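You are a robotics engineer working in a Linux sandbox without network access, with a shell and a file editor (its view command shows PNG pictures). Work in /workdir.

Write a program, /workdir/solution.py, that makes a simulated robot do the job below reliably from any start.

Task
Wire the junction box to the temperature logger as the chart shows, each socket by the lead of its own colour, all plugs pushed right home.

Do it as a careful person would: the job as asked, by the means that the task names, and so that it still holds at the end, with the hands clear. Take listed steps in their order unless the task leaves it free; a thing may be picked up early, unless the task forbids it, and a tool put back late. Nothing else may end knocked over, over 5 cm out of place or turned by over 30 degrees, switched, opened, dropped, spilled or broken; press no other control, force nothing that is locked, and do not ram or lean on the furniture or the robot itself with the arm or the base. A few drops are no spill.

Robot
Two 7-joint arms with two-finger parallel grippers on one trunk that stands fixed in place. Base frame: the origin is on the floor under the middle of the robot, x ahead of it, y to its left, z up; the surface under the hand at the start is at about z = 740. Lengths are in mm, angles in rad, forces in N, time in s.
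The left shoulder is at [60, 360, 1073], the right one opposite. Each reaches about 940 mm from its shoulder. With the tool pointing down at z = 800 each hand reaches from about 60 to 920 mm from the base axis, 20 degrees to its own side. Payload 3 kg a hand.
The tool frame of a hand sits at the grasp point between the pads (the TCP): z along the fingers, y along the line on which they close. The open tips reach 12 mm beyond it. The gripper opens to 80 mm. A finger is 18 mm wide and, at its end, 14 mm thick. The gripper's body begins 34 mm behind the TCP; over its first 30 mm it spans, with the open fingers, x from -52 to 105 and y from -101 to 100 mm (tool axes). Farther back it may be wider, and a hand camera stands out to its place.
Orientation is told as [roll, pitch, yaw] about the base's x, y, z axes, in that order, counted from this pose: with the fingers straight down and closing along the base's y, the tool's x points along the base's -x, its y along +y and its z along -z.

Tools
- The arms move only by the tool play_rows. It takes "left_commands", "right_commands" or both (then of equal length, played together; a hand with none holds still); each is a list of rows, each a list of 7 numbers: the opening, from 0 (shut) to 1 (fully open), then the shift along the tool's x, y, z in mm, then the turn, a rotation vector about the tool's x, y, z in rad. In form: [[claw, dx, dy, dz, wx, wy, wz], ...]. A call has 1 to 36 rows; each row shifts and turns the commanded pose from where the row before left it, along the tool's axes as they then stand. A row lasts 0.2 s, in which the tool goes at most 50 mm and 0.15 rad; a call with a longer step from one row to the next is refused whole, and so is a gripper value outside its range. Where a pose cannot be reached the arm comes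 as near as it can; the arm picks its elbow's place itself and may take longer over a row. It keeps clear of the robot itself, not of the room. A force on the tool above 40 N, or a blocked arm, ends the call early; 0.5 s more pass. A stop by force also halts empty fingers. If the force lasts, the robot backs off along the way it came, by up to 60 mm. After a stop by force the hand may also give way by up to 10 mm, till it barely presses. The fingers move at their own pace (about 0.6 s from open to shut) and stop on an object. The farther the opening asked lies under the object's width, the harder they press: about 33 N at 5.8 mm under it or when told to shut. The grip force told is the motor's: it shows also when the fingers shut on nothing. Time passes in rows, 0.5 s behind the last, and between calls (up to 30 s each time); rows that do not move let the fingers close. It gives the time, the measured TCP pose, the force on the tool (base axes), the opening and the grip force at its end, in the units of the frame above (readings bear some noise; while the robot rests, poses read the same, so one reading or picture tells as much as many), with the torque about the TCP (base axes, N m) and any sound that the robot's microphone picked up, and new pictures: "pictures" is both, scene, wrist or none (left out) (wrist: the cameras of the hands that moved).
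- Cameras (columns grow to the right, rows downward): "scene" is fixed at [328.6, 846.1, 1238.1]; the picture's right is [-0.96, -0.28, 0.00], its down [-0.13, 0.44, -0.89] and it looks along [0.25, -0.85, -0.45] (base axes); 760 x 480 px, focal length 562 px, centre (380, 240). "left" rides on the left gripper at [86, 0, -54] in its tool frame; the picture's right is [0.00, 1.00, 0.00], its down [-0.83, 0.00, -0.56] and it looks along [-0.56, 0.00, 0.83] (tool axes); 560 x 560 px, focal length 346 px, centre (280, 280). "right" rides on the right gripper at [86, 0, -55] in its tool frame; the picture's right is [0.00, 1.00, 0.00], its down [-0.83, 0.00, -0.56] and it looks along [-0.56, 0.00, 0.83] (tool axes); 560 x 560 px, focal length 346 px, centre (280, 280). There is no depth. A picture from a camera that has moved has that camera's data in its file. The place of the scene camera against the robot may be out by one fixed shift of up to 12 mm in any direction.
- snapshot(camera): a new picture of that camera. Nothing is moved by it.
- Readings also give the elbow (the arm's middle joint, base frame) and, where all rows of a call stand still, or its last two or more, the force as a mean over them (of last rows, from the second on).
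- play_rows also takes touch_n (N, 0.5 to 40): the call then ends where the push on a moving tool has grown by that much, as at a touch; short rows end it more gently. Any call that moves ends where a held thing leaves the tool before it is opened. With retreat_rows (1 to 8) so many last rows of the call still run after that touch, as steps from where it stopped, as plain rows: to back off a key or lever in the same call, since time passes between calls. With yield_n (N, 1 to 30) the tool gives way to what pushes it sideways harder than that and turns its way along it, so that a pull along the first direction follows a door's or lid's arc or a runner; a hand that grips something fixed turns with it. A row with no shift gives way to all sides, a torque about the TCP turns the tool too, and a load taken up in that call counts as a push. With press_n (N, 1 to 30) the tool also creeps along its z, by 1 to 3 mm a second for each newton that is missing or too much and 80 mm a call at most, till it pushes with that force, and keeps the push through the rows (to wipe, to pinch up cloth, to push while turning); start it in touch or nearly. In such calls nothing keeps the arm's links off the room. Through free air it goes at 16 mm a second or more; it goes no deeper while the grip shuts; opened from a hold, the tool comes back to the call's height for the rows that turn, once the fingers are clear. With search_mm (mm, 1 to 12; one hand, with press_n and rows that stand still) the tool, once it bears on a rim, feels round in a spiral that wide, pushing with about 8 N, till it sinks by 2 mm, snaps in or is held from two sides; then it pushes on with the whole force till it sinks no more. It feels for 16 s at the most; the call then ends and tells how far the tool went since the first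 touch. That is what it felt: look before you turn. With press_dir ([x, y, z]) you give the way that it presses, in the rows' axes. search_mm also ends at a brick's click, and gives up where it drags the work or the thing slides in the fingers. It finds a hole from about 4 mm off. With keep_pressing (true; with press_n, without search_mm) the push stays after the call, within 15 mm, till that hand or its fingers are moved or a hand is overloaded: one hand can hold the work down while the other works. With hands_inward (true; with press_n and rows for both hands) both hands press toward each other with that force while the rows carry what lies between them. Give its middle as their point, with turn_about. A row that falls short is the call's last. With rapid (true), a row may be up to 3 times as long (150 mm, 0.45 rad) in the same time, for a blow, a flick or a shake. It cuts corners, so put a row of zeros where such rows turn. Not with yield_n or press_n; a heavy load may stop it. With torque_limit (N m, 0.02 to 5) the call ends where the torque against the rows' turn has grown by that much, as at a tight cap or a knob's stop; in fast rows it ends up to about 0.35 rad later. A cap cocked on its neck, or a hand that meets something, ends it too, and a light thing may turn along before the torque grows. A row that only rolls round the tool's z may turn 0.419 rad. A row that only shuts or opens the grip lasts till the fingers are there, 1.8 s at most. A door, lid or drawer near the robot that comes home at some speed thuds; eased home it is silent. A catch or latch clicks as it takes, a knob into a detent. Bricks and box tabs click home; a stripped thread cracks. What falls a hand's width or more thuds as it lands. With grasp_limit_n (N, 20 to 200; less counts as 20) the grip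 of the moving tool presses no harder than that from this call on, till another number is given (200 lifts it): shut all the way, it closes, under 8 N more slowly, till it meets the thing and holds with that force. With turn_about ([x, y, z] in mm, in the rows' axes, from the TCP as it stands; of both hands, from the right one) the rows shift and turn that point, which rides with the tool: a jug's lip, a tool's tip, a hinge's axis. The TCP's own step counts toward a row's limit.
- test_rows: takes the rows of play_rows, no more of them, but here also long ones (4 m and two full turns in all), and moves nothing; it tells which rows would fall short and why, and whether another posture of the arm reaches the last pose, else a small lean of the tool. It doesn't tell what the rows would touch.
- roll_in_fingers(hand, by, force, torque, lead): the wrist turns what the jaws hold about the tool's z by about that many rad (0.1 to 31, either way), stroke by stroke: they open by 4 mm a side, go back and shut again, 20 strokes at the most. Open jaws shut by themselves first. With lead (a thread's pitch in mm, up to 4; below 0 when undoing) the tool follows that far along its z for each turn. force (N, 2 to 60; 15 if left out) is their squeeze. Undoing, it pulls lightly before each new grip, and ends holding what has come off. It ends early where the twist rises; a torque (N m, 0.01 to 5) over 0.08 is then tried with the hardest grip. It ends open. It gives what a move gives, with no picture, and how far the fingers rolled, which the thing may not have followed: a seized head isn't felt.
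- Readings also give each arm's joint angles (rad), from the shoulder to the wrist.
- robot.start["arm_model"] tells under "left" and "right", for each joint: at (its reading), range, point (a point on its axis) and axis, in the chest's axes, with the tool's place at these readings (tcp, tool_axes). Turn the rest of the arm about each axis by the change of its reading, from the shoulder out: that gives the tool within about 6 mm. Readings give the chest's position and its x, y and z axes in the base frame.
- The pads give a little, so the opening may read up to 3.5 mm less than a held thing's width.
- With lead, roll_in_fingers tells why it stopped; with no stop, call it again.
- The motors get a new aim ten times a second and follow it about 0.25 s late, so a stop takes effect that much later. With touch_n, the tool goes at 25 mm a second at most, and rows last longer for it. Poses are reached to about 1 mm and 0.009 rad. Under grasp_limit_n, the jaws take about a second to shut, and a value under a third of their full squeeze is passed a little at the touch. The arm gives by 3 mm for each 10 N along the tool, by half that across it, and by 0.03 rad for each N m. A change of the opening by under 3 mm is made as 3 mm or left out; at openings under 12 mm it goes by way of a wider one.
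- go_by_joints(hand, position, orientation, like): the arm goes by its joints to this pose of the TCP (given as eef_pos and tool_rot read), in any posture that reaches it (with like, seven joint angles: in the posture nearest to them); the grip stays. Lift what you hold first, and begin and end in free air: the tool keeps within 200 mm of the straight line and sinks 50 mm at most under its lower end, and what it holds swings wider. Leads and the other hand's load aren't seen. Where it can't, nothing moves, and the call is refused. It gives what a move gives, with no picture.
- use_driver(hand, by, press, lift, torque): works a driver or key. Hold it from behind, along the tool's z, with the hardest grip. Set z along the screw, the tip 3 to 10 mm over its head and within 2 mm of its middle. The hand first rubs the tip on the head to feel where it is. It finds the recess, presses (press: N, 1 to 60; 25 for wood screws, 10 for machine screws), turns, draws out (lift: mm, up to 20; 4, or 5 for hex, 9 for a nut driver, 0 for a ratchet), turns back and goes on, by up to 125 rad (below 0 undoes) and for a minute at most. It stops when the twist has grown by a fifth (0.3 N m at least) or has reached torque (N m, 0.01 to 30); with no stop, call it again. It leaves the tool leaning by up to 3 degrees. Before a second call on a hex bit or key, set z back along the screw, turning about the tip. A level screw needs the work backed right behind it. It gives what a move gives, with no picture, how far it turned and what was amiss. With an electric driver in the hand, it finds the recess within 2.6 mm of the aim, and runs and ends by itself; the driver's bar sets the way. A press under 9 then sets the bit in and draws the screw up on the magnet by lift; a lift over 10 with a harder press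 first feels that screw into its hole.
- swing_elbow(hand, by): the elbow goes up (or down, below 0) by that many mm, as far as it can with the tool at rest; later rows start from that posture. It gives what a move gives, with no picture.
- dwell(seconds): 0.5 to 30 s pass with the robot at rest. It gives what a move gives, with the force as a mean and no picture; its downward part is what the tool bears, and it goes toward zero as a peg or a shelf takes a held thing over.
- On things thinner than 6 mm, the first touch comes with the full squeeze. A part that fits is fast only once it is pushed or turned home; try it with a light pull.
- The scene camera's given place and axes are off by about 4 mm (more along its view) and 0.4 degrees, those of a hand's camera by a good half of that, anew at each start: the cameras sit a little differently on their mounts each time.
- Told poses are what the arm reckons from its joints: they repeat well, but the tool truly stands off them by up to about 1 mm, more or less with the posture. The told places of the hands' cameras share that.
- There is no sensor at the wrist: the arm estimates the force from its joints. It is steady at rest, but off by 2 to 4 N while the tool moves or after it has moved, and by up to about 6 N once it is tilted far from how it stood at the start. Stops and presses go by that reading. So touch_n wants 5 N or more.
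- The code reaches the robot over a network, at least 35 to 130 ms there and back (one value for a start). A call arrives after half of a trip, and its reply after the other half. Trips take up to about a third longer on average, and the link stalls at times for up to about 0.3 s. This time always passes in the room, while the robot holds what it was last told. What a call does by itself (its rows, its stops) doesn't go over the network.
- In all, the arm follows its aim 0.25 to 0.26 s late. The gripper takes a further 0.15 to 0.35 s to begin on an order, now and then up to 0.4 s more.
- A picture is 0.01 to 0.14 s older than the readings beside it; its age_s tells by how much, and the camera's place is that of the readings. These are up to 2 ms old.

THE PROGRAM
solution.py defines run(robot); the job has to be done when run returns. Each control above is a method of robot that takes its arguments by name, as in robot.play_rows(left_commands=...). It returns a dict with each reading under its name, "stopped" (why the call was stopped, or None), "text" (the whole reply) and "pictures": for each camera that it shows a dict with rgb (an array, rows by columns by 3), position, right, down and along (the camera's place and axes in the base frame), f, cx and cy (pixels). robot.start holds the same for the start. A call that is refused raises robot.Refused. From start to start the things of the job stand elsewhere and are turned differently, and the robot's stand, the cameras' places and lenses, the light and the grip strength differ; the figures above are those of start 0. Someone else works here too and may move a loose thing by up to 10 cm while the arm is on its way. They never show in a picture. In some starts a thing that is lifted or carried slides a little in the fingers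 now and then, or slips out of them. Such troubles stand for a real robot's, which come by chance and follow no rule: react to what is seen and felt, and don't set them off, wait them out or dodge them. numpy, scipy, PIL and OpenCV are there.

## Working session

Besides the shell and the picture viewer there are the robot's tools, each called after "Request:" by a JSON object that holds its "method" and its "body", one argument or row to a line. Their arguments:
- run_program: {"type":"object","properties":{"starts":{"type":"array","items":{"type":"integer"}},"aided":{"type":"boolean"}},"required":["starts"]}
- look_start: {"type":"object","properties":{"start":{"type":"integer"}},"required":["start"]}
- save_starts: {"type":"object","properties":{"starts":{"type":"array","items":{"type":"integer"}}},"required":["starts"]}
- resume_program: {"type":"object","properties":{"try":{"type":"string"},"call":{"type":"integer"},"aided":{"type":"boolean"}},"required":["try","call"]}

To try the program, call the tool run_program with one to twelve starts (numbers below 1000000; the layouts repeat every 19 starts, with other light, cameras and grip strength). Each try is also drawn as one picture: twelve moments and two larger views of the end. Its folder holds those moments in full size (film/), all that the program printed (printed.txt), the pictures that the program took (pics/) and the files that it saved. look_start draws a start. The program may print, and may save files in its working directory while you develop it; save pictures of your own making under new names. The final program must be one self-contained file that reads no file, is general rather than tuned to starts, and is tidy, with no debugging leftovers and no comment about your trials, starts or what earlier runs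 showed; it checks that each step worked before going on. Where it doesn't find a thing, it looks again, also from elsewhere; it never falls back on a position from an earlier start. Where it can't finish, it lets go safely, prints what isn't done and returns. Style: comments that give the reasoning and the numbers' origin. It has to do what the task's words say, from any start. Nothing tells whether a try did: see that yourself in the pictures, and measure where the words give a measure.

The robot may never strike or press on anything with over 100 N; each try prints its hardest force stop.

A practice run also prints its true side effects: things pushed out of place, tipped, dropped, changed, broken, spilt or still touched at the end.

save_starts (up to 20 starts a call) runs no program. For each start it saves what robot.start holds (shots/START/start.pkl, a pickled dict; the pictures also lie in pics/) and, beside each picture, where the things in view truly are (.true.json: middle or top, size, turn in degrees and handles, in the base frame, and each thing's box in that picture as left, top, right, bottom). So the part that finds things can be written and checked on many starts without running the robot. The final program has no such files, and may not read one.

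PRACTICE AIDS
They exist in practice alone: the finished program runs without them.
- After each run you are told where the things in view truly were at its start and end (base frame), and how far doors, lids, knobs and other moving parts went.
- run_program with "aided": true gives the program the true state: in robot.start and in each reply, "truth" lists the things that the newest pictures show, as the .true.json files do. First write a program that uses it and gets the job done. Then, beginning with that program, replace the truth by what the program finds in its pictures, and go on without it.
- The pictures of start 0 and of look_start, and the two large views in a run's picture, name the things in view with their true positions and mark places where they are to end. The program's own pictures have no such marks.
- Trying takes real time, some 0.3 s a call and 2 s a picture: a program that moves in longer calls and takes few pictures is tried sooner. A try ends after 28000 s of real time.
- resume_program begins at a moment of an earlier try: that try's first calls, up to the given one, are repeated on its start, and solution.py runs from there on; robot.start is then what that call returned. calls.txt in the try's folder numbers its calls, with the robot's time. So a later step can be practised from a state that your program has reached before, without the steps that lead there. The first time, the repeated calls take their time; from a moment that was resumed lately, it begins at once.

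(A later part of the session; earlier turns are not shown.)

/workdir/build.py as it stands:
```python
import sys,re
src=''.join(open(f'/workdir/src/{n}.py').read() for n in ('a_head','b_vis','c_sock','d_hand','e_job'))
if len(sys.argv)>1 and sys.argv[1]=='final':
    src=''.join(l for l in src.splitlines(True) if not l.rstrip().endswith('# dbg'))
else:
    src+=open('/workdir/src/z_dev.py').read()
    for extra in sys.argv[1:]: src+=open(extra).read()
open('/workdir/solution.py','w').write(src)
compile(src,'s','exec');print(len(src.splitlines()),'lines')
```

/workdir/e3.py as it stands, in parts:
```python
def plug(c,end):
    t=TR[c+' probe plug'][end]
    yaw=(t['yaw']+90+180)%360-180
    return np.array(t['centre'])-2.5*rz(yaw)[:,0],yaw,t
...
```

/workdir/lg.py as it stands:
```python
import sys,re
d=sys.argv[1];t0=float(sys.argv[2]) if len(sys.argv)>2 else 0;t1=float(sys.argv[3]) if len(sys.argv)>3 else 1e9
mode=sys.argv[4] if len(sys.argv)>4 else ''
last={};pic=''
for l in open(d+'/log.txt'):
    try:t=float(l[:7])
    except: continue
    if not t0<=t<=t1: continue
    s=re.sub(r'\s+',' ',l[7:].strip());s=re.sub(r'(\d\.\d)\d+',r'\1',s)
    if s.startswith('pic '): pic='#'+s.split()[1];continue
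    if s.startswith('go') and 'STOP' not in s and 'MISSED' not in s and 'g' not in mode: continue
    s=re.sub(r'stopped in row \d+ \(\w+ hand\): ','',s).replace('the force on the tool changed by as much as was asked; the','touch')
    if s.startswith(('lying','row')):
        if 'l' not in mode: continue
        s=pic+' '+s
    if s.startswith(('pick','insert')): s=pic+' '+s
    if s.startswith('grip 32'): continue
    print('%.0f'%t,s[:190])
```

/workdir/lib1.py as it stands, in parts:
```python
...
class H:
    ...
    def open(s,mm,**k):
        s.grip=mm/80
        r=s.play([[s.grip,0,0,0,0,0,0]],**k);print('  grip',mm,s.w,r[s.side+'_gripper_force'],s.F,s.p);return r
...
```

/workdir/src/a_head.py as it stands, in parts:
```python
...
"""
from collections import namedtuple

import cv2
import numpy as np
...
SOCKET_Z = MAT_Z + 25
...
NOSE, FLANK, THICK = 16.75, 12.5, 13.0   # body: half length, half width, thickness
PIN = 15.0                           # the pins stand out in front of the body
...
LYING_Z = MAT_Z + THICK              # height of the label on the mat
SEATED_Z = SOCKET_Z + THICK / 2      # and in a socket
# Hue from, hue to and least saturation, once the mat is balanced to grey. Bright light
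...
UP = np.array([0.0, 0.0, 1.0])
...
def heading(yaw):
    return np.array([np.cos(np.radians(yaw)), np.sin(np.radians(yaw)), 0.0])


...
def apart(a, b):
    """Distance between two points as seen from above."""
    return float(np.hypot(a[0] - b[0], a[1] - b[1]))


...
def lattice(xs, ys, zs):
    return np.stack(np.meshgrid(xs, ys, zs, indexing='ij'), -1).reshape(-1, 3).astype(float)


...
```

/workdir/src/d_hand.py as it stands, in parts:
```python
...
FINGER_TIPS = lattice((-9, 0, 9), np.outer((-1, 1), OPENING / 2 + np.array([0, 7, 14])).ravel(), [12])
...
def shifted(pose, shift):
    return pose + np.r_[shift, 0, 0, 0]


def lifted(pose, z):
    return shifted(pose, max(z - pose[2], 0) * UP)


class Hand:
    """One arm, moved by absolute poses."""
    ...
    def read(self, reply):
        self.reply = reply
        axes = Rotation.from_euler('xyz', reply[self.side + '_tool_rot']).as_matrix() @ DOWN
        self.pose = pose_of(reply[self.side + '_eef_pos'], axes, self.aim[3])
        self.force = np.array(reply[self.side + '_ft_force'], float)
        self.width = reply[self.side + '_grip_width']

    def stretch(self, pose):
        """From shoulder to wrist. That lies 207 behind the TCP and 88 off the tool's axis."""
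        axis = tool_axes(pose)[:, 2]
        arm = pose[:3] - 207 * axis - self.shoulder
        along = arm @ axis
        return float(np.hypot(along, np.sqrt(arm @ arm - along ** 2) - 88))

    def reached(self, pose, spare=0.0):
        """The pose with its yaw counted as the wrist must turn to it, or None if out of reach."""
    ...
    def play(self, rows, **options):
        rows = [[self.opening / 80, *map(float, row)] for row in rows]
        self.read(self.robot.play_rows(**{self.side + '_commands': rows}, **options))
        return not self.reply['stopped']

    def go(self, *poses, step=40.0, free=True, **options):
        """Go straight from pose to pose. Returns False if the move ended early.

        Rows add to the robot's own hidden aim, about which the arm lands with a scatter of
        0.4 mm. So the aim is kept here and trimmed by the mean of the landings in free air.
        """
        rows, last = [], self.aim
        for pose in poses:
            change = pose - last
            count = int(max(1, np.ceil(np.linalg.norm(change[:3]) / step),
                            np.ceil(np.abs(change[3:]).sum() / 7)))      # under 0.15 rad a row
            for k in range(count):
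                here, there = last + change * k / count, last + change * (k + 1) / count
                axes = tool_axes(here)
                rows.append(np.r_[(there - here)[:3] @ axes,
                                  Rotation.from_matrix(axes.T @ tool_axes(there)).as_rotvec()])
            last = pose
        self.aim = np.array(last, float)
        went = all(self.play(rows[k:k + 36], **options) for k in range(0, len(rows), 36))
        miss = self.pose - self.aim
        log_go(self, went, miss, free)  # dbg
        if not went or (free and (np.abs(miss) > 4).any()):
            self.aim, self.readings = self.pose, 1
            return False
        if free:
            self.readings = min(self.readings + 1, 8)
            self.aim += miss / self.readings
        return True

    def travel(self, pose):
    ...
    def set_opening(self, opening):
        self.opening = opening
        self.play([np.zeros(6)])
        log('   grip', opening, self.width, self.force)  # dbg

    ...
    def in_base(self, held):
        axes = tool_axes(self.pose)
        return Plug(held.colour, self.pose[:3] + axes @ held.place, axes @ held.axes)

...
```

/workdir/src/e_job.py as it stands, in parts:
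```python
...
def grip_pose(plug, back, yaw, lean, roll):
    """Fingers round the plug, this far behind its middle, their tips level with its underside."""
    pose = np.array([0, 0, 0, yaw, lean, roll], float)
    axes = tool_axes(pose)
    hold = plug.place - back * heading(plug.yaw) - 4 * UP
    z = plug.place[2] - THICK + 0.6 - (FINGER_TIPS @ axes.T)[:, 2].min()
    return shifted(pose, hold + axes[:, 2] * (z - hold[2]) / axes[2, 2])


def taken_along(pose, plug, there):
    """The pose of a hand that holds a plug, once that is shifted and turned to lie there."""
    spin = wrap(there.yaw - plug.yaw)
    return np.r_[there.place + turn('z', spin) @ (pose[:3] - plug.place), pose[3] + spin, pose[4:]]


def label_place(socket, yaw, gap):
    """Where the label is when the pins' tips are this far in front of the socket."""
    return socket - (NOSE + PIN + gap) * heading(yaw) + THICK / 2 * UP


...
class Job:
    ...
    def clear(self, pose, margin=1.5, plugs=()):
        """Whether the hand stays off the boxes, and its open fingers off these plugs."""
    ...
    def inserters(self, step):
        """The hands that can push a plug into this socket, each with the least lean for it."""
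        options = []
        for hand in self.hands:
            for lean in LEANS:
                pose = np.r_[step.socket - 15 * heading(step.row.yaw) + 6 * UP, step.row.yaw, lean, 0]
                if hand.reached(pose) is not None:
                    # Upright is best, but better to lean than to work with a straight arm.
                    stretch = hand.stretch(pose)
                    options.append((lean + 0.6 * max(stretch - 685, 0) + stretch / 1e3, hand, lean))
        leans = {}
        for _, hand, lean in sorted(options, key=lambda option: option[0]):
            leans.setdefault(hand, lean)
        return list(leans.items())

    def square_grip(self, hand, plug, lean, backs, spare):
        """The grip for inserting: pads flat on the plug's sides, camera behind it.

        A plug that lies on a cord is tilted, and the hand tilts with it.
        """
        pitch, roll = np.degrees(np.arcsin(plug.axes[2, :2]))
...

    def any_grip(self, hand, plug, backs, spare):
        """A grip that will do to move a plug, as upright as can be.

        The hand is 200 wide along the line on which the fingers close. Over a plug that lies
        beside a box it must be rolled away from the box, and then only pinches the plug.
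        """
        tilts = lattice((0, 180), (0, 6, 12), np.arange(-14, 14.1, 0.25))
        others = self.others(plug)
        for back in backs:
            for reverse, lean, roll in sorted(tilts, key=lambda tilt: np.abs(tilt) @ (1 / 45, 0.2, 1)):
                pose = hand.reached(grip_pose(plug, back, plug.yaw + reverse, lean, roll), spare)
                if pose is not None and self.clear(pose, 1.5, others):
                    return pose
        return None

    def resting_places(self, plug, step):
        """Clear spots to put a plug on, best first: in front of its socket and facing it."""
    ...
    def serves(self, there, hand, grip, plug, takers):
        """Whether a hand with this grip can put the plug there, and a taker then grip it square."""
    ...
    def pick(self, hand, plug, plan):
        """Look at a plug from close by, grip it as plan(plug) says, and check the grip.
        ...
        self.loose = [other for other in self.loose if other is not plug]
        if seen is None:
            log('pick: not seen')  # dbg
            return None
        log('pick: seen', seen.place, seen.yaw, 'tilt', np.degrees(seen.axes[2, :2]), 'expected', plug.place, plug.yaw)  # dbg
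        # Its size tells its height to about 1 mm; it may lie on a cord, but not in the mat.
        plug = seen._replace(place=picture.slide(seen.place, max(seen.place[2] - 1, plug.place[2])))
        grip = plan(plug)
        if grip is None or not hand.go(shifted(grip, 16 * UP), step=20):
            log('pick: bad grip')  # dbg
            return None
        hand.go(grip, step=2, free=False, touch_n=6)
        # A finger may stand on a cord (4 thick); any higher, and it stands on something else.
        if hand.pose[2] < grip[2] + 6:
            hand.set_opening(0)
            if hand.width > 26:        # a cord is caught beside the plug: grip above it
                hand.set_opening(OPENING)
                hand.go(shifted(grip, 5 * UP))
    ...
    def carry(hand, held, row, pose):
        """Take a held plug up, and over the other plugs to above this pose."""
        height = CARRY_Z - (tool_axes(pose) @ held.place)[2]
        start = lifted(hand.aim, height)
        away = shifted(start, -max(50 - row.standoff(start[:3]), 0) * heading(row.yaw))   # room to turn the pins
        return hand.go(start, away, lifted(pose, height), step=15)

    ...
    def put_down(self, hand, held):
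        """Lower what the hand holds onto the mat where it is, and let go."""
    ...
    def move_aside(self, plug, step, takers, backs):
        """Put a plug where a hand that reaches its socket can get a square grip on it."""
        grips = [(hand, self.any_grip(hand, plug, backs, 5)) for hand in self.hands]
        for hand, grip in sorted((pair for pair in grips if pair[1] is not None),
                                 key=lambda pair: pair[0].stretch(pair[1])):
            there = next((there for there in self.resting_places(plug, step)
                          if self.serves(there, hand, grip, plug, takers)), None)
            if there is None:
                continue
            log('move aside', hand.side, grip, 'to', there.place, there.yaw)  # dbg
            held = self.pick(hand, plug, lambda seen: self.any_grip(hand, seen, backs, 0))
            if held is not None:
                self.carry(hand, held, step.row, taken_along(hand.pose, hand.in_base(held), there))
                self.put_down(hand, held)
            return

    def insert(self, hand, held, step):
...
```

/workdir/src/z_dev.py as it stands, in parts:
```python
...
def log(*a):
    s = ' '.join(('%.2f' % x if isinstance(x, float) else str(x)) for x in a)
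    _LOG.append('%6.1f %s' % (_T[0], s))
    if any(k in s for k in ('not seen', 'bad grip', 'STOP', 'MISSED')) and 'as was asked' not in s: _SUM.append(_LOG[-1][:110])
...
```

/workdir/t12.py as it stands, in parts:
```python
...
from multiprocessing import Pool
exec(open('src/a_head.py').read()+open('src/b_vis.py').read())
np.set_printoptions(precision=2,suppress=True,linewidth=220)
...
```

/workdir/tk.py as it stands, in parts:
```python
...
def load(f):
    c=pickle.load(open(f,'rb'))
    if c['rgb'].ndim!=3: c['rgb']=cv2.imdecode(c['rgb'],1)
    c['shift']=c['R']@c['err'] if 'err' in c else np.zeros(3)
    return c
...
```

```bash
cd /workdir && grep -n "grip " runs/009_start21/log.txt | cut -c1-120; python3 lg.py runs/009_start21 395 430 g
```

```text
41:  59.2    grip 0 24.80 [-0.3  1.3 -0.1]
45:  69.4    grip 32.00 32.20 [1.6 0.3 1.1]
58:  82.6    grip 0 24.50 [0.1 1.3 0.6]
72:  94.0    grip 32.00 32.40 [0.2 0.  0.8]
90: 121.9    grip 0 24.80 [ 1.1 -1.1  0.8]
94: 131.0    grip 32.00 31.90 [-1.5 -3.2 -1.1]
107: 143.6    grip 0 24.10 [ 0.2 -3.2 -1.5]
121: 155.5    grip 32.00 32.20 [-0.3 -1.7 -0.8]
134: 170.8    grip 0 24.70 [ 0.7 -1.5  0.7]
138: 180.2    grip 32.00 31.70 [ 0.3 -0.9 -1.6]
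151: 193.1    grip 0 24.30 [-1.3 -1.5  0.6]
165: 204.3    grip 32.00 32.20 [-0.9 -2.3 -0.9]
183: 230.0    grip 0 24.70 [ 0.1 -0.1  0.6]
187: 238.7    grip 32.00 31.50 [-0.2  0.7  0.9]
200: 250.9    grip 0 24.50 [-0.2 -0.2 -0.3]
214: 262.9    grip 32.00 32.40 [-0.1  1.4  0.8]
227: 278.2    grip 0 24.50 [0.6 0.8 1. ]
230: 284.9    grip 32.00 32.00 [0.3 0.4 0.3]
243: 299.3    grip 0 24.50 [ 1.7  1.1 -0.1]
257: 313.2    grip 32.00 32.20 [0.5 1.2 0.4]
275: 335.0    grip 0 24.50 [ 0.1 -0.6 -0.6]
289: 348.4    grip 32.00 32.40 [-0.9 -1.5 -0.3]
302: 363.0    grip 0 24.50 [-0.3 -0.7 -1.3]
316: 376.4    grip 32.00 32.40 [-0.6  0.4 -1.7]
334: 400.6    grip 0 24.50 [1.5 1.1 0.1]
336: 403.1    grip 32.00 32.00 [0.1 0.8 0.3]
349: 419.2    grip 0 24.50 [1.3 0.3 0.1]
363: 432.0    grip 32.00 32.40 [ 0.6  0.5 -1. ]
376: 446.2    grip 0 24.50 [0.4 1.2 0.6]
400: 465.4    grip 32.00 32.40 [0.  0.9 0.3]
418: 487.1    grip 0 24.50 [-0.2  0.6 -0.1]
432: 500.6    grip 32.00 32.40 [-0.2 -0.2 -0.1]
397 go right [ 545.4 -217.2 804.6 -88.1 0. 0. ] miss [-0.0 0.2 -0.7 0.1 -0.2 0.1] F [0.3 1.1 0.6] w 32.2 str 423 q7 115
397 #52 pick: seen [ 544.6 -222.0 763.1] -88.4 tilt [0.4 0.2] expected [ 545.5 -220.2 763. ] -88.1
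398 go right [ 544.5 -219.1 778.6 -88.4 0.4 0. ] miss [-0.2 0.1 0.1 0.1 -0.1 0.1] F [ 0. 0.9 -0.2] w 32.2 str 426 q7 112
401 go right [ 544.5 -219.1 762.6 -88.4 0.4 0. ] miss [-0.6 -0.3 -0.3 0.1 -0.0 0. ] F [ 1. 0.9 -0.2] w 32.2 str 430 q7 103
401 grip 0 24.5 [1.5 1.1 0.1]
403 go right STOP the held thing left the tool; the commanded pose is now the [ 637.6 -109.6 798.8 0.5 -0.0 -0.2] miss [ -92.9 -109.1 -0.2 -88.2 0.4 0.4] F [ 0.5 0.8 -0.3] w 0.0 str 546 q7 103
406 go right [ 544.7 -218.7 838.6 -87.7 0.4 0.2] miss [-0.3 0.2 -0.1 0. 0. 0. ] F [ 0.6 0.9 -0.5] w 32.0 str 418 q7 103
410 go right [ 577.2 -135.9 975. 0. 0. 0. ] miss [ 0.7 -0.4 -0.5 0.1 0.1 -0.1] F [0.6 1.1 0.1] w 79.9 str 488 q7 24
410 == connect purple logger 2 try 1
410 direct right 0
416 go right [ 544.1 -221.5 804.6 -87.8 0. 0. ] miss [ 0. 0.4 0.4 -0.1 -0.1 -0.1] F [0.1 0.9 0.7] w 32.6 str 420 q7 101
416 #54 pick: seen [ 543.8 -224.7 763.4] -88.0 tilt [0.0 0.1] expected [ 544.2 -224.5 763. ] -87.8
417 go right [ 543.7 -222.0 778.6 -88.0 0.0 0. ] miss [ 0.5 0.5 -0.2 0.1 -0.1 -0.1] F [-0.7 1.3 0.4] w 32.6 str 424 q7 101
419 go right [ 543.7 -222.0 762.6 -88.0 0.0 0. ] miss [ 0.2 0.2 -0. 0.1 -0.1 -0.1] F [0.6 0.3 0.9] w 32.4 str 428 q7 100
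419 grip 0 24.5 [1.3 0.3 0.1]
424 go right [ 637.1 -110.3 799.1 0.5 -0.1 -0.2] miss [ 0.1 0.2 -0.9 0. 0.0 -0.1] F [-0.6 0.3 -0.2] w 24.5 str 546 q7 32
425 go right [ 637.1 -110.3 781.1 0.5 -0.1 -0.2] miss [-0.1 0.2 0.1 -0.0 0.0 -0.1] F [ 1.2 -0.9 0.2] w 24.5 str 548 q7 32
425 #55 insert: held [-3.2 0.1 -0.8] [ 0.6 -0.3 -0.3] holes 0.9 socket [ 701.3 -110.7 775.3] [-0.7 -0.5 0.3]
426 go right [ 646.3 -111.3 781.0 1.0 -0.3 -0.3] miss [-0.5 0.2 -0.1 -0.0 0.1 -0.0] F [-0.7 0.7 -0.1] w 24.5 str 557 q7 32
426 #56 insert: held [-3.5 0.3 -0.7] [ 0.5 -0.2 -0.2] holes 0.9 socket [ 702.1 -110.4 774.9] [ 0.0 -0.2 -0.0]
428 go right [ 663.9 -111.1 780.7 0.9 -0.2 -0.2] miss [ 0.1 -0.2 -0.0 0.0 0.1 -0.1] F [-0.3 1.1 0.2] w 24.5 str 573 q7 30
429 go right [ 671.9 -111.1 780.7 0.9 -0.2 -0.2] miss [-0.8 0.2 1.1 -0.0 0.0 0.0] F [-2.4 -0.3 1.9] w 24.5 str 580 q7 30
429 push 5.0 depth 4.2 [-2.4 -0.3 1.9]
```

```bash
cd /workdir && awk '$2>396 && $2<407' runs/009_start21/calls.txt; cp solution.py solution_dev009.py; cat > solution.py <<'EOF'
def run(robot):
    print([l for l in robot.start['text'].split('\n') if not l.startswith(('left', 'right', 'chest'))])
EOF
```

```text
220 396.9 s play_rows
221 397.0 s snapshot
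222 398.2 s play_rows
223 400.6 s play_rows
224 401.8 s play_rows
225 403.1 s play_rows
226 404.5 s play_rows
227 405.7 s play_rows
```

Request:
{"method": "resume_program", "body": {
  "try": "009_start21",
  "call": 224
}}

```text
start 21: the program ran to its end; ended at 402 s after 0 calls; force stops 1, the hardest at 40 N; side effects: tw board is still touched; tw purple lead b is still touched; picture: runs/010_start21/film.png
truly, at the start (base frame, mm): green probe lead middle [579.0, 11.0, 753.0]; green probe plug middle [576.0, 314.0, 756.0], turned 1.0 degrees; green probe plug middle [583.0, -292.0, 756.0], turned -179.0 degrees; pink probe lead middle [654.0, 12.0, 753.0]; pink probe plug middle [652.0, 315.0, 756.0], turned 1.0 degrees; pink probe plug middle [659.0, -291.0, 756.0], turned -179.0 degrees; orange probe lead middle [503.0, 10.0, 753.0]; orange probe plug middle [500.0, 313.0, 756.0], turned 1.0 degrees; orange probe plug middle [507.0, -293.0, 756.0], turned -179.0 degrees; purple probe lead middle [540.0, 75.0, 753.0]; purple probe plug middle [537.0, 378.0, 756.0], turned 1.0 degrees; purple probe plug middle [544.0, -228.0, 756.0], turned -179.0 degrees; black probe lead middle [616.0, 76.0, 753.0]; black probe plug middle [613.0, 378.0, 756.0], turned 1.0 degrees; black probe plug middle [620.0, -227.0, 756.0], turned -179.0 degrees; temperature logger middle [745.0, -138.0, 779.0], turned -89.0 degrees
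truly, at the end (base frame, mm): green probe lead middle [571.0, 134.0, 760.0]; green probe plug middle [680.0, 354.0, 776.0], turned -89.0 degrees; green probe plug middle [685.0, -55.0, 776.0], turned -89.0 degrees; pink probe lead middle [573.0, 108.0, 760.0]; pink probe plug middle [681.0, 299.0, 776.0], turned -89.0 degrees; pink probe plug middle [684.0, 0.0, 776.0], turned -89.0 degrees; orange probe lead middle [502.0, 10.0, 753.0]; orange probe plug middle [500.0, 313.0, 756.0], turned 1.0 degrees; orange probe plug middle [507.0, -293.0, 756.0], turned -179.0 degrees; purple probe lead middle [558.0, 58.0, 757.0]; purple probe plug middle [682.0, 189.0, 776.0], turned -90.0 degrees; purple probe plug middle [544.0, -225.0, 757.0], turned -179.0 degrees; black probe lead middle [599.0, -52.0, 759.0]; black probe plug middle [683.0, 134.0, 776.0], turned -89.0 degrees; black probe plug middle [687.0, -275.0, 776.0], turned -89.0 degrees; temperature logger middle [746.0, -137.0, 779.0], turned -89.0 degrees
['time_s: 401.8', 'stops so far: 1, the hardest at 40 N']
```

```bash
cd /workdir && awk '$2>108 && $2<133' runs/009_start21/calls.txt; echo; awk '$2>274 && $2<290' runs/009_start21/calls.txt; python3 - <<'EOF'
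import re
L=[l for l in open('/workdir/runs/009_start21/log.txt') if ' go ' in l]
print(len(L))
EOF
```

```text
56 112.9 s play_rows
57 113.0 s snapshot
58 119.7 s play_rows
59 121.9 s play_rows
60 123.1 s play_rows
61 127.6 s play_rows
62 128.6 s play_rows
63 131.0 s play_rows
64 132.5 s play_rows

149 274.7 s play_rows
150 274.8 s snapshot
151 276.0 s play_rows
152 278.2 s play_rows
153 279.2 s play_rows
154 283.9 s play_rows
155 284.9 s play_rows
156 286.3 s play_rows
157 287.5 s play_rows
158 289.6 s play_rows
159 289.7 s snapshot
195
```

Request:
{"method": "resume_program", "body": {
  "try": "009_start21",
  "call": 149
}}

```text
start 21: the program ran to its end; ended at 275 s after 0 calls; force stops 0; side effects: none; picture: runs/011_start21/film.png
truly, at the start (base frame, mm): green probe lead middle [579.0, 11.0, 753.0]; green probe plug middle [576.0, 314.0, 756.0], turned 1.0 degrees; green probe plug middle [583.0, -292.0, 756.0], turned -179.0 degrees; pink probe lead middle [654.0, 12.0, 753.0]; pink probe plug middle [652.0, 315.0, 756.0], turned 1.0 degrees; pink probe plug middle [659.0, -291.0, 756.0], turned -179.0 degrees; orange probe lead middle [503.0, 10.0, 753.0]; orange probe plug middle [500.0, 313.0, 756.0], turned 1.0 degrees; orange probe plug middle [507.0, -293.0, 756.0], turned -179.0 degrees; purple probe lead middle [540.0, 75.0, 753.0]; purple probe plug middle [537.0, 378.0, 756.0], turned 1.0 degrees; purple probe plug middle [544.0, -228.0, 756.0], turned -179.0 degrees; black probe lead middle [616.0, 76.0, 753.0]; black probe plug middle [613.0, 378.0, 756.0], turned 1.0 degrees; black probe plug middle [620.0, -227.0, 756.0], turned -179.0 degrees; temperature logger middle [745.0, -138.0, 779.0], turned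 -89.0 degrees
truly, at the end (base frame, mm): green probe lead middle [578.0, 11.0, 753.0]; green probe plug middle [575.0, 314.0, 756.0], turned -2.0 degrees; green probe plug middle [583.0, -292.0, 756.0], turned -179.0 degrees; pink probe lead middle [573.0, 116.0, 761.0]; pink probe plug middle [680.0, 299.0, 776.0], turned -89.0 degrees; pink probe plug middle [684.0, 0.0, 776.0], turned -89.0 degrees; orange probe lead middle [502.0, 10.0, 753.0]; orange probe plug middle [500.0, 313.0, 756.0], turned 1.0 degrees; orange probe plug middle [507.0, -293.0, 756.0], turned -179.0 degrees; purple probe lead middle [540.0, 75.0, 753.0]; purple probe plug middle [537.0, 378.0, 756.0], turned 1.0 degrees; purple probe plug middle [544.0, -228.0, 756.0], turned -179.0 degrees; black probe lead middle [599.0, -50.0, 759.0]; black probe plug middle [682.0, 134.0, 776.0], turned -89.0 degrees; black probe plug middle [687.0, -275.0, 776.0], turned -89.0 degrees; temperature logger middle [746.0, -137.0, 779.0], turned -89.0 degrees
['time_s: 274.7']
```

Request:
{"method": "resume_program", "body": {
  "try": "009_start21",
  "call": 58
}}

```text
start 21: the program ran to its end; ended at 120 s after 0 calls; force stops 0; side effects: none; picture: runs/012_start21/film.png
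truly, at the start (base frame, mm): green probe lead middle [579.0, 11.0, 753.0]; green probe plug middle [576.0, 314.0, 756.0], turned 1.0 degrees; green probe plug middle [583.0, -292.0, 756.0], turned -179.0 degrees; pink probe lead middle [654.0, 12.0, 753.0]; pink probe plug middle [652.0, 315.0, 756.0], turned 1.0 degrees; pink probe plug middle [659.0, -291.0, 756.0], turned -179.0 degrees; orange probe lead middle [503.0, 10.0, 753.0]; orange probe plug middle [500.0, 313.0, 756.0], turned 1.0 degrees; orange probe plug middle [507.0, -293.0, 756.0], turned -179.0 degrees; purple probe lead middle [540.0, 75.0, 753.0]; purple probe plug middle [537.0, 378.0, 756.0], turned 1.0 degrees; purple probe plug middle [544.0, -228.0, 756.0], turned -179.0 degrees; black probe lead middle [616.0, 76.0, 753.0]; black probe plug middle [613.0, 378.0, 756.0], turned 1.0 degrees; black probe plug middle [620.0, -227.0, 756.0], turned -179.0 degrees; temperature logger middle [745.0, -138.0, 779.0], turned -89.0 degrees
truly, at the end (base frame, mm): green probe lead middle [579.0, 11.0, 753.0]; green probe plug middle [576.0, 314.0, 756.0], turned 1.0 degrees; green probe plug middle [583.0, -292.0, 756.0], turned -179.0 degrees; pink probe lead middle [621.0, 88.0, 758.0]; pink probe plug middle [652.0, 315.0, 756.0], turned 15.0 degrees; pink probe plug middle [684.0, 0.0, 776.0], turned -89.0 degrees; orange probe lead middle [503.0, 10.0, 753.0]; orange probe plug middle [500.0, 313.0, 756.0], turned 1.0 degrees; orange probe plug middle [507.0, -293.0, 756.0], turned -179.0 degrees; purple probe lead middle [540.0, 75.0, 753.0]; purple probe plug middle [537.0, 378.0, 756.0], turned 1.0 degrees; purple probe plug middle [544.0, -228.0, 756.0], turned -179.0 degrees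; black probe lead middle [617.0, 76.0, 753.0]; black probe plug middle [613.0, 378.0, 756.0], turned 1.0 degrees; black probe plug middle [620.0, -225.0, 756.0], turned 179.0 degrees; junction box middle [741.0, 245.0, 779.0], turned -89.0 degrees
['time_s: 119.7']
```

Request:
{"method": "resume_program", "body": {
  "try": "009_start21",
  "call": 154
}}

```text
start 21: the program ran to its end; ended at 284 s after 0 calls; force stops 1, the hardest at 40 N; side effects: none; picture: runs/013_start21/film.png
truly, at the start (base frame, mm): green probe lead middle [579.0, 11.0, 753.0]; green probe plug middle [576.0, 314.0, 756.0], turned 1.0 degrees; green probe plug middle [583.0, -292.0, 756.0], turned -179.0 degrees; pink probe lead middle [654.0, 12.0, 753.0]; pink probe plug middle [652.0, 315.0, 756.0], turned 1.0 degrees; pink probe plug middle [659.0, -291.0, 756.0], turned -179.0 degrees; orange probe lead middle [503.0, 10.0, 753.0]; orange probe plug middle [500.0, 313.0, 756.0], turned 1.0 degrees; orange probe plug middle [507.0, -293.0, 756.0], turned -179.0 degrees; purple probe lead middle [540.0, 75.0, 753.0]; purple probe plug middle [537.0, 378.0, 756.0], turned 1.0 degrees; purple probe plug middle [544.0, -228.0, 756.0], turned -179.0 degrees; black probe lead middle [616.0, 76.0, 753.0]; black probe plug middle [613.0, 378.0, 756.0], turned 1.0 degrees; black probe plug middle [620.0, -227.0, 756.0], turned -179.0 degrees; temperature logger middle [745.0, -138.0, 779.0], turned -89.0 degrees
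truly, at the end (base frame, mm): green probe lead middle [578.0, 11.0, 753.0]; green probe plug middle [575.0, 314.0, 756.0], turned -2.0 degrees; pink probe lead middle [573.0, 116.0, 761.0]; pink probe plug middle [680.0, 299.0, 776.0], turned -89.0 degrees; pink probe plug middle [684.0, 0.0, 776.0], turned -89.0 degrees; orange probe lead middle [502.0, 10.0, 753.0]; orange probe plug middle [500.0, 313.0, 756.0], turned 1.0 degrees; purple probe lead middle [540.0, 75.0, 753.0]; purple probe plug middle [537.0, 378.0, 756.0], turned 1.0 degrees; black probe lead middle [599.0, -50.0, 759.0]; black probe plug middle [682.0, 134.0, 776.0], turned -89.0 degrees; black probe plug middle [687.0, -275.0, 776.0], turned -89.0 degrees; probe lead kit board middle [638.0, 44.0, 753.0], turned -89.0 degrees; temperature logger middle [746.0, -137.0, 779.0], turned -89.0 degrees; wiring chart middle [882.0, 66.0, 885.0], turned -90.0 degrees; junction box middle [741.0, 245.0, 779.0], turned -89.0 degrees
['time_s: 283.9', 'stops so far: 1, the hardest at 40 N']
```

```bash
cd /workdir && cat solution.py && ls solution_dev009.py && python3 lg.py runs/009_start21 290 396 g | cut -c1-150 | grep -v "^... insert" | head -90
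```

```text
def run(robot):
    print([l for l in robot.start['text'].split('\n') if not l.startswith(('left', 'right', 'chest'))])
solution_dev009.py
296 go right [ 583.5 -285.3 804.6 -89.7 0. 0. ] miss [-0.1 -0.8 -0.2 0.1 -0.1 -0.0] F [0.4 2.4 0. ] w 31.7 str 445 q7 108
296 #38 pick: seen [ 583.6 -288.7 763.1] -89.7 tilt [-0.1 -0.2] expected [ 583.6 -288.3 763. ] -89.7
297 go right [ 583.6 -285.9 778.6 -89.7 0. 0. ] miss [-0.2 -0.4 -0.3 0.2 -0.2 -0.0] F [1.1 0.2 0. ] w 31.7 str 450 q7 105
299 go right [ 583.6 -285.9 762.6 -89.7 0. 0. ] miss [ 0.2 -0.3 -0.1 0.2 -0.1 -0.0] F [0.6 0.8 0.7] w 31.7 str 453 q7 104
299 grip 0 24.5 [ 1.7 1.1 -0.1]
305 go right [637.0 -55.4 799.0 0.8 0.0 0.2] miss [-0.4 -0.3 0.3 -0.1 0.0 0.1] F [0.4 1.2 0.1] w 24.3 str 568 q7 43
306 go right [637.0 -55.4 781.0 0.8 0.0 0.2] miss [-0.1 -0.5 0.4 -0.1 0.0 0.2] F [ 0.2 0.2 -1.1] w 24.3 str 570 q7 44
306 #39 insert: held [-3.9 0.3 0.3] [ 0.3 2.5 -0.3 ] holes 0.9 socket [700.3 -55.5 775.4] [-1.1 -0.3 0.4]
307 go right [644.6 -56.3 782.1 0.9 2.5 -0.3 ] miss [ 0.3 -0.1 0.7 0.1 -0.0 0.3 ] F [ 0.9 1.3 -1. ] w 24.3 str 570 q7 45
307 #40 insert: held [-4.0 0.3 0.5] [ 0.4 2.6 -0.2] holes 0.9 socket [701.0 -55.5 774.9] [-0.4 -0.3 -0.0]
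309 go right [662.2 -56.2 781.8 0.9 2.6 -0.2] miss [-0.3 -0.3 -0.2 0.0 0.1 -0.1] F [-0.2 1. -0.2] w 24.3 str 585 q7 43
310 go right [670.2 -56.2 781.8 0.9 2.6 -0.2] miss [-1.6 0.2 0.6 -0.0 0.2 -0.1] F [-4.8 0.1 3.4] w 24.3 str 592 q7 43
310 push 5.0 depth 3.4 [-4.8 0.1 3.4]
312 go right [680.7 -56.1 781.8 0.9 2.6 -0.2] miss [-2.7 0.3 0.8 -0.0 0.1 -0.1] F [-7.3 -1. 3.7] w 24.3 str 602 q7 42 ['heard: snap']
312 push 15.5 depth 12.8 [-7.3 -1. 3.7] SNAP
313 go right [678. -56.1 781.8 0.9 2.6 -0.2] miss [-0. 0.3 0.8 -0.0 0.2 -0.0] F [-1.3 0.5 2.4] w 24.3 str 599 q7 42
316 go right [678. -56.1 821.8 0.9 2.6 -0.2] miss [-0.2 -0.1 -0.4 -0.0 0.2 -0.0] F [-0.3 0.9 -0.6] w 32.2 str 595 q7 41
318 go right [ 577.2 -137.6 975. 0. 0. 0. ] miss [-0.8 -0.0 -0.1 0.1 0.2 0. ] F [-0.2 1.1 -0.2] w 79.9 str 488 q7 29
323 go right [ 480. -480. 950. 0. 0. 0.] miss [-0.3 0.1 -0.2 0.1 0.2 0. ] F [0.8 0.3 0.4] w 79.9 str 359 q7 -18
325 go left [572.6 246.0 975. 0. 0. 0. ] miss [ 0.7 -1.1 -0.5 0.2 -0.1 0.1] F [ 0.5 -0.5 0.1] w 79.9 str 451 q7 14
325 == connect green junction box 0 try 0
325 direct left 0
332 go left [576.6 307.4 804.6 88.4 0. 0. ] miss [-0.6 -0.0 -0.8 0.1 -0. 0.2] F [-1.4 -1.6 1. ] w 32.0 str 436 q7 97
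332 #43 pick: seen [576.1 309.9 762.7 ] 88.8 tilt [-0.1 0.2] expected [576.6 310.4 763. ] 88.4
333 go left [576.0 306.6 778.6 88.8 0. 0. ] miss [-0.0 0.1 -0.5 0.1 -0. 0.0] F [-0.2 -0.9 -0.3] w 32.0 str 440 q7 99
335 go left [576.0 306.6 762.6 88.8 0. 0. ] miss [-0.2 -0.2 -0.3 0.1 0. 0.1] F [-0.2 -0.6 -0.4] w 32.0 str 443 q7 99
335 grip 0 24.5 [ 0.1 -0.6 -0.6]
340 go left [631.0 355.5 798.7 0.8 0.1 -0.0] miss [ 0.5 0.3 0.0 0.5 -0.1 0.0] F [-1.6 -1.4 -1.3] w 24.5 str 487 q7 17
341 go left [631.0 355.5 780.7 0.8 0.1 -0.0] miss [-0.2 0.3 -0.0 0.1 -0.1 0.0] F [ 0.3 -0.5 0.1] w 24.5 str 490 q7 17
341 #44 insert: held [-3.7 0.4 -0.1] [ 0.3 -0.2 0.0] holes 0.7 socket [695.7 355.3 774.8] [-0.3 -0.7 -0.1]
342 go left [640.2 354.1 781.2 1.0 -0.2 0.0] miss [-0.5 -0.3 -0.4 -0.0 0.0 -0.0] F [ 0.7 -1. -0.6] w 24.5 str 500 q7 17
342 #45 insert: held [-3.8 0.4 0.0] [ 0.2 -0.2 -0.0] holes 0.8 socket [696.5 355.0 774.0] [ 0.4 -1.0 -0.9]
344 go left [657.9 354.0 780.7 1. -0.2 -0.0] miss [-0.1 -0.0 -0.1 -0.0 0.1 0.0] F [-1.2 -1.3 -0.2] w 24.5 str 518 q7 16
346 go left [665.9 354.1 780.7 1. -0.2 -0.0] miss [-1.5 0.1 0.6 -0.1 0.4 0.0] F [-5.8 -0.5 3.2] w 24.5 str 526 q7 16
346 push 5.0 depth 3.4 [-5.8 -0.5 3.2]
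348 go left [676.4 354.2 780.7 1. -0.2 -0.0] miss [-2.2 0.4 0.8 -0.0 0.2 0.1] F [-8.8 -1.2 3.8] w 24.5 str 536 q7 16 ['heard: snap']
348 push 15.5 depth 13.2 [-8.8 -1.2 3.8] SNAP
348 go left [674.2 354.2 780.7 1. -0.2 -0.0] miss [-0.0 0.4 0.7 -0.1 0.2 0.0] F [-2.3 -1.6 1.9] w 24.5 str 534 q7 16
351 go left [674.2 354.2 820.7 1. -0.2 -0.0] miss [-0.5 0.7 -1.3 -0.0 0.0 0.1] F [ 0.8 -0.4 -0.9] w 32.4 str 529 q7 14
353 go left [572.5 246.1 975. 0. 0. 0. ] miss [-0.1 -0.3 -0.2 0.1 -0. 0.1] F [-1. -1.6 -0.8] w 79.9 str 451 q7 15
353 == connect purple junction box 3 try 0
353 direct left 0
359 go left [538.5 372.9 804.6 90.5 0. 0. ] miss [-0.5 0.1 0.1 0.1 -0. 0. ] F [-0.9 -2.8 -0.1] w 32.4 str 396 q7 101
359 #47 pick: seen [538.1 375.9 762.6] 90.4 tilt [0.1 0.0] expected [538.5 375.9 763. ] 90.5
361 go left [538.2 372.6 778.6 90.4 0.1 0. ] miss [-0.6 -0.2 -0.1 0.1 -0.1 0. ] F [ 0.1 -1.6 -1.1] w 32.4 str 400 q7 103
363 go left [538.2 372.6 762.6 90.4 0.1 0. ] miss [-0.2 -0.1 0.1 0.1 -0.1 0. ] F [-0.5 -0.7 -1.4] w 32.4 str 404 q7 104
363 grip 0 24.5 [-0.3 -0.7 -1.3]
368 go left [632.9 190.7 799.3 0.5 0.2 0.2] miss [-0.0 -0.2 -1.2 0.3 0.1 -0.1] F [-0.7 -1.1 -1.1] w 24.5 str 513 q7 40
370 go left [632.9 190.7 781.3 0.5 0.2 0.2] miss [ 0.3 -0.1 -0.5 0.2 0.0 -0.1] F [-0.6 -0.5 -1. ] w 24.5 str 516 q7 41
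370 #48 insert: held [-3.4 0.4 0.1] [ 0.2 -0.1 -0.2] holes 0.7 socket [698.1 190.3 774.6] [ 0.2 -0.7 -0.3]
371 go left [642.9 189.5 781.3 0.7 -0.1 -0.2] miss [-0.5 -0.1 -0.5 -0.0 -0.0 0.0] F [-1.7 0.2 -0.4] w 24.5 str 527 q7 39
371 #49 insert: held [-3.8 0.6 0.4] [ 0.2 -0.0 -0.2 ] holes 0.8 socket [698.6 190.4 774.4] [ 0.7 -0.7 -0.5]
372 go left [660.1 189.5 781.3 0.6 -0.0 -0.2 ] miss [ 0.0 0.4 -0.7 0.1 -0.2 -0.0] F [-1.2 -2.2 -0.3] w 24.5 str 543 q7 38
374 go left [668.1 189.5 781.3 0.6 -0.0 -0.2 ] miss [-1.1 -0.1 0.7 0.1 -0.1 0.0] F [-6.7 -0.8 2.8] w 24.5 str 550 q7 37
374 push 5.0 depth 3.9 [-6.7 -0.8 2.8]
376 go left [678.6 189.6 781.3 0.6 -0.0 -0.2 ] miss [-2.2 -0.2 0.6 0.1 -0.1 0.1] F [-7.3 1.4 2.3] w 24.5 str 560 q7 37 ['heard: snap']
376 push 15.5 depth 13.3 [-7.3 1.4 2.3] SNAP
376 go left [676.4 189.6 781.3 0.6 -0.0 -0.2 ] miss [ 0. -0.2 0.5 0.1 -0.0 0.1] F [-1.5 0.9 1.1] w 24.5 str 558 q7 37
379 go left [676.4 189.6 821.3 0.6 -0.0 -0.2 ] miss [ 0. 0.8 -1.0 -0.0 0.0 0.0] F [ 0.7 -0.7 -0.7] w 32.4 str 553 q7 36
381 go left [572.5 246.1 975. 0. 0. 0. ] miss [ 0.0 -0.3 -0.3 0.0 -0.1 -0.1] F [ 0.5 -0.4 -0.9] w 79.6 str 451 q7 16
386 go left [ 577.4 -137.6 975. 0. 0. 0. ] miss [ 0.1 -0.0 -1.3 0.0 -0.1 0. ] F [ 1.7 -0.2 1.7] w 79.6 str 639 q7 59
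386 == connect purple logger 2 try 0
386 direct right 0
392 go left [480. 480. 950. 0. 0. 0.] miss [-0.1 0.2 -0.2 0. -0.1 0. ] F [ 0.2 -1.3 -0.6] w 79.6 str 359 q7 -21
```

```bash
cd /workdir && python3 build.py >/dev/null && cat >> solution.py <<'EOF'


def run(robot):
    tx = lambda r: print([l for l in r['text'].split('\n') if not l.startswith(('left', 'chest', 'right_j', 'right_el'))], r['stopped'])
    tx(robot.start)
    h = Hand(robot, 'right'); h.opening = 0
    h.aim = np.array([583.1, -285.9, 762.6, -89.2, 0, 0])
    start = lifted(h.aim, 799.1)
    h.go(start, start, np.array([636.6, -55.7, 799.1, 0.7, 0, -0.3]), step=15)
    tx(h.reply)
EOF
```

```text
(no output)
```

Request:
{"method": "resume_program", "body": {
  "try": "009_start21",
  "call": 153
}}

```text
start 21: the program ran to its end; ended at 284 s after 1 calls; force stops 1, the hardest at 40 N; side effects: none; picture: runs/014_start21/film.png
truly, at the start (base frame, mm): green probe lead middle [579.0, 11.0, 753.0]; green probe plug middle [576.0, 314.0, 756.0], turned 1.0 degrees; green probe plug middle [583.0, -292.0, 756.0], turned -179.0 degrees; pink probe lead middle [654.0, 12.0, 753.0]; pink probe plug middle [652.0, 315.0, 756.0], turned 1.0 degrees; pink probe plug middle [659.0, -291.0, 756.0], turned -179.0 degrees; orange probe lead middle [503.0, 10.0, 753.0]; orange probe plug middle [500.0, 313.0, 756.0], turned 1.0 degrees; orange probe plug middle [507.0, -293.0, 756.0], turned -179.0 degrees; purple probe lead middle [540.0, 75.0, 753.0]; purple probe plug middle [537.0, 378.0, 756.0], turned 1.0 degrees; purple probe plug middle [544.0, -228.0, 756.0], turned -179.0 degrees; black probe lead middle [616.0, 76.0, 753.0]; black probe plug middle [613.0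, 378.0, 756.0], turned 1.0 degrees; black probe plug middle [620.0, -227.0, 756.0], turned -179.0 degrees; temperature logger middle [745.0, -138.0, 779.0], turned -89.0 degrees
truly, at the end (base frame, mm): green probe lead middle [578.0, 11.0, 753.0]; green probe plug middle [575.0, 314.0, 756.0], turned -2.0 degrees; pink probe lead middle [573.0, 116.0, 761.0]; pink probe plug middle [680.0, 299.0, 776.0], turned -89.0 degrees; pink probe plug middle [684.0, 0.0, 776.0], turned -89.0 degrees; orange probe lead middle [502.0, 10.0, 753.0]; orange probe plug middle [500.0, 313.0, 756.0], turned 1.0 degrees; purple probe lead middle [540.0, 75.0, 753.0]; purple probe plug middle [537.0, 378.0, 756.0], turned 1.0 degrees; black probe lead middle [599.0, -50.0, 759.0]; black probe plug middle [682.0, 134.0, 776.0], turned -89.0 degrees; black probe plug middle [687.0, -275.0, 776.0], turned -89.0 degrees; probe lead kit board middle [638.0, 44.0, 753.0], turned -89.0 degrees; temperature logger middle [746.0, -137.0, 779.0], turned -89.0 degrees; wiring chart middle [882.0, 66.0, 885.0], turned -90.0 degrees; junction box middle [741.0, 245.0, 779.0], turned -89.0 degrees
['time_s: 279.2', 'right_eef_pos: [583.2, -286.1, 762.6]', 'right_tool_rot: [0.0, 0.0, -1.553]', 'right_ft_force: [0.6, 0.8, 1.0]', 'right_mean force: [0.07, 1.53, 3.5]', 'right_moment: [-0.11, 0.11, 0.05]', 'right_grip_width: 24.5', 'right_gripper_force: 30.1', "right joints allow a turn about the tool's z of: [1.047, -6.109]", 'stops so far: 1, the hardest at 40 N', 'stopped in row 1 (right hand): the force on the tool passed its limit at 40 N (the readings are from after the stop); the commanded pose is now the measured one'] stopped in row 1 (right hand): the force on the tool passed its limit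 at 40 N (the readings are from after the stop); the commanded pose is now the measured one
['time_s: 283.9', 'right_eef_pos: [635.7, -55.8, 799.3]', 'right_tool_rot: [-0.01, 0.002, 0.018]', 'right_ft_force: [0.8, 0.4, 0.8]', 'right_moment: [-0.11, 0.01, 0.07]', 'right_grip_width: 0.0', 'right_gripper_force: 22.8', "right joints allow a turn about the tool's z of: [2.094, -4.712]", 'stops so far: 1, the hardest at 40 N'] None
```

```bash
cd /workdir && cp -r src src_v2 && python3 - <<'EOF'
import re
def sub(path, old, new):
    s=open(path).read(); assert s.count(old)==1,(path,old,s.count(old)); open(path,'w').write(s.replace(old,new))
sub('src/a_head.py', "SEATED_Z = SOCKET_Z + THICK / 2      # and in a socket", "SEATED_Z = SOCKET_Z + 7.5            # and in a socket")
sub('src/e_job.py', "return socket - (NOSE + PIN + gap) * heading(yaw) + THICK / 2 * UP", "return socket - (NOSE + PIN + gap) * heading(yaw) + (SEATED_Z - SOCKET_Z) * UP")
sub('src/e_job.py', '''    """Fingers round the plug, this far behind its middle, their tips level with its underside."""
''', '''    """Fingers round the plug, this far behind its middle, as deep as they can go.

    The arm is good to about 1 mm, so their tips stay 1.5 over the mat and shut without scraping.
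    """
''')
sub('src/e_job.py', "z = plug.place[2] - THICK + 0.6 - (FINGER_TIPS", "z = plug.place[2] - THICK + 1.5 - (FINGER_TIPS")
sub('src/d_hand.py', '''        self.read(self.robot.play_rows(**{self.side + '_commands': rows}, **options))
        return not self.reply['stopped']
''', '''        self.read(self.robot.play_rows(**{self.side + '_commands': rows}, **options))
        if self.reply['stopped']:      # a stop sets the robot's aim to where the hand is
            self.aim, self.readings = self.pose, 1
        return not self.reply['stopped']
''')
sub('src/d_hand.py', '''        if not went or (free and (np.abs(miss) > 4).any()):
            self.aim, self.readings = self.pose, 1
            return False
        if free:
            self.readings = min(self.readings + 1, 8)
            self.aim += miss / self.readings
        return True
''', '''        if not (went and free):
            return went
        arrived = np.abs(miss).max() < 4
        self.readings = min(self.readings + 1, 8) if arrived else 1
        self.aim += miss / self.readings
        return arrived
''')
sub('src/d_hand.py', "log('   grip', opening, self.width, self.force)  # dbg", "log('   grip', opening, self.width, self.force, 'STOP ' + self.reply['stopped'] if self.reply['stopped'] else '', self.reply.get(self.side + '_mean force'))  # dbg")
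sub('src/e_job.py', '''    def any_grip(self, hand, plug, backs, spare):
        """A grip that will do to move a plug, as upright as can be.

        The hand is 200 wide along the line on which the fingers close. Over a plug that lies
        beside a box it must be rolled away from the box, and then only pinches the plug.
        """
        tilts = lattice((0, 180), (0, 6, 12), np.arange(-14, 14.1, 0.25))
        others = self.others(plug)
        for back in backs:
            for reverse, lean, roll in sorted(tilts, key=lambda tilt: np.abs(tilt) @ (1 / 45, 0.2, 1)):
                pose = hand.reached(grip_pose(plug, back, plug.yaw + reverse, lean, roll), spare)
                if pose is not None and self.clear(pose, 1.5, others):
                    return pose
        return None
''', '''    def any_grip(self, hand, plug, way, backs, spare):
        """A grip that will do to move a plug, as upright as can be; way is 0 or 180.

        The hand is 200 wide along the line on which the fingers close. Over a plug that lies
        beside a box it must be rolled away from the box, and then only pinches the plug.
        """
        tilts = sorted(product((0, 6, 12), np.arange(-14, 14.1, 0.25)), key=lambda tilt: slant(*tilt))
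        others = self.others(plug)
        for back, tilt in product(backs, tilts):
            pose = hand.reached(grip_pose(plug, back, plug.yaw + way, *tilt), spare)
            if pose is not None and self.clear(pose, 1.5, others):
                return pose
        return None
''')
sub('src/e_job.py', '''def taken_along(pose''', '''def slant(lean, roll):
    """How awkward a tilted grip is. Leaning leaves the pads flat on the plug; rolling doesn't."""
    return 0.2 * abs(lean) + abs(roll)


def taken_along(pose''')
sub('src/e_job.py', '''        grips = [(hand, self.any_grip(hand, plug, backs, 5)) for hand in self.hands]
        for hand, grip in sorted((pair for pair in grips if pair[1] is not None),
                                 key=lambda pair: pair[0].stretch(pair[1])):
            there = next((there for there in self.resting_places(plug, step)
                          if self.serves(there, hand, grip, plug, takers)), None)
            if there is None:
                continue
            log('move aside', hand.side, grip, 'to', there.place, there.yaw)  # dbg
            held = self.pick(hand, plug, lambda seen: self.any_grip(hand, seen, backs, 0))
            if held is not None:
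                self.carry(hand, held, step.row, taken_along(hand.pose, hand.in_base(held), there))
                self.put_down(hand, held)
            return
''', '''        options = []
        for hand, way in product(self.hands, (0, 180)):
            grip = self.any_grip(hand, plug, way, backs, 5)
            if grip is not None:
                # The nearer hand goes first; the wrist's half turn counts as 4 degrees of roll.
                options.append(((apart(plug.place, hand.shoulder), slant(*grip[4:]) + way / 45), hand, way, grip))
        for _, hand, way, grip in sorted(options, key=lambda option: option[0]):
            there = next((there for there in self.resting_places(plug, step)
                          if self.serves(there, hand, grip, plug, takers)), None)
            if there is None:
                continue
            log('move aside', hand.side, grip, 'to', there.place, there.yaw)  # dbg
            held = self.pick(hand, plug, lambda seen: self.any_grip(hand, seen, way, backs, 0))
            if held is not None:
                self.carry(hand, held, step.row, taken_along(hand.pose, hand.in_base(held), there))
                self.put_down(hand, held)
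            return
''')
sub('src/e_job.py', '''        if grip is None or not hand.go(shifted(grip, 16 * UP), step=20):
''', '''        # This low, the hand has no room to swing round, as it would at the end of the wrist's range.
        if grip is None or abs(grip[3] - hover[3]) > 45 or not hand.go(shifted(grip, 16 * UP), step=20):
''')
sub('src/a_head.py', "from collections import namedtuple\n", "from collections import namedtuple\nfrom itertools import product\n")
EOF
python3 build.py; cat t7.py | head -40
python3 - <<'EOF'
import json,glob,collections
z=collections.Counter()
for f in sorted(glob.glob('/workdir/shots/*/pics/*.true.json')+glob.glob('/workdir/shots/*/*.true.json')):
    d=json.load(open(f))
    things=d if isinstance(d,list) else d.get('things',d)
    for t in things:
        if isinstance(t,dict) and 'box' in t.get('name','') or isinstance(t,dict) and 'logger' in t.get('name',''):
            z[(t['name'],round(t['middle'][2]))]+=1
print(z, len(glob.glob('/workdir/shots/*')))
EOF
```

```text
1260 lines
import pickle,time,sys
exec(open('solution.py').read())
class Rb: pass
for st in (9,8,6,1,2):
    rb=Rb();rb.start=pickle.load(open('shots/9/start.pkl','rb'))
    j=Job(rb)
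    for side in ('left','right'):
        c=pickle.load(open(f'runs/005_start{st}/survey_{side}.pkl','rb'))
        j.picture_from=lambda pose:Picture(c)
        j.survey(500,300,0)
    j.survey=lambda *a:[]
    print('start',st,[(r.first,r.yaw) for r in j.rows],len(j.loose))
    steps=j.order(dict(green=1,pink=0,orange=3,purple=2,black=5))
    for step in steps:
        tk=j.inserters(step);found=j.find_lead(step.colour)
        if not found: print('  no',step.colour);continue
        plug=(max if step.row is j.junction else min)(found,key=lambda e:e.place[1])
        direct=[(h.side,l) for h,l in tk if j.square_grip(h,plug,l,GRIP_PLACES,2) is not None]
        print(' ',step.colour,step.row.name[:4],step.index,[(h.side,int(l)) for h,l in tk],'direct',direct,end=' ')
        if not direct:
            t0=time.time()
            for h in j.hands:
                g=j.any_grip(h,plug,GRIP_PLACES,5)
                if g is not None:
                    t=next((t for t in j.resting_places(plug,step) if j.serves(t,h,g,plug,tk)),None)
                    print(h.side,g[3:],'->',((t.place-step.socket)[:2],round(t.yaw)) if t else None,'%.1fs'%(time.time()-t0),end=' ')
        print()
        j.loose=[p for p in j.loose if p is not plug];step.row.plugs[step.index]=step.colour,0Traceback (most recent call last):
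  File "<stdin>", line 8, in <module>
KeyError: 'middle'
```

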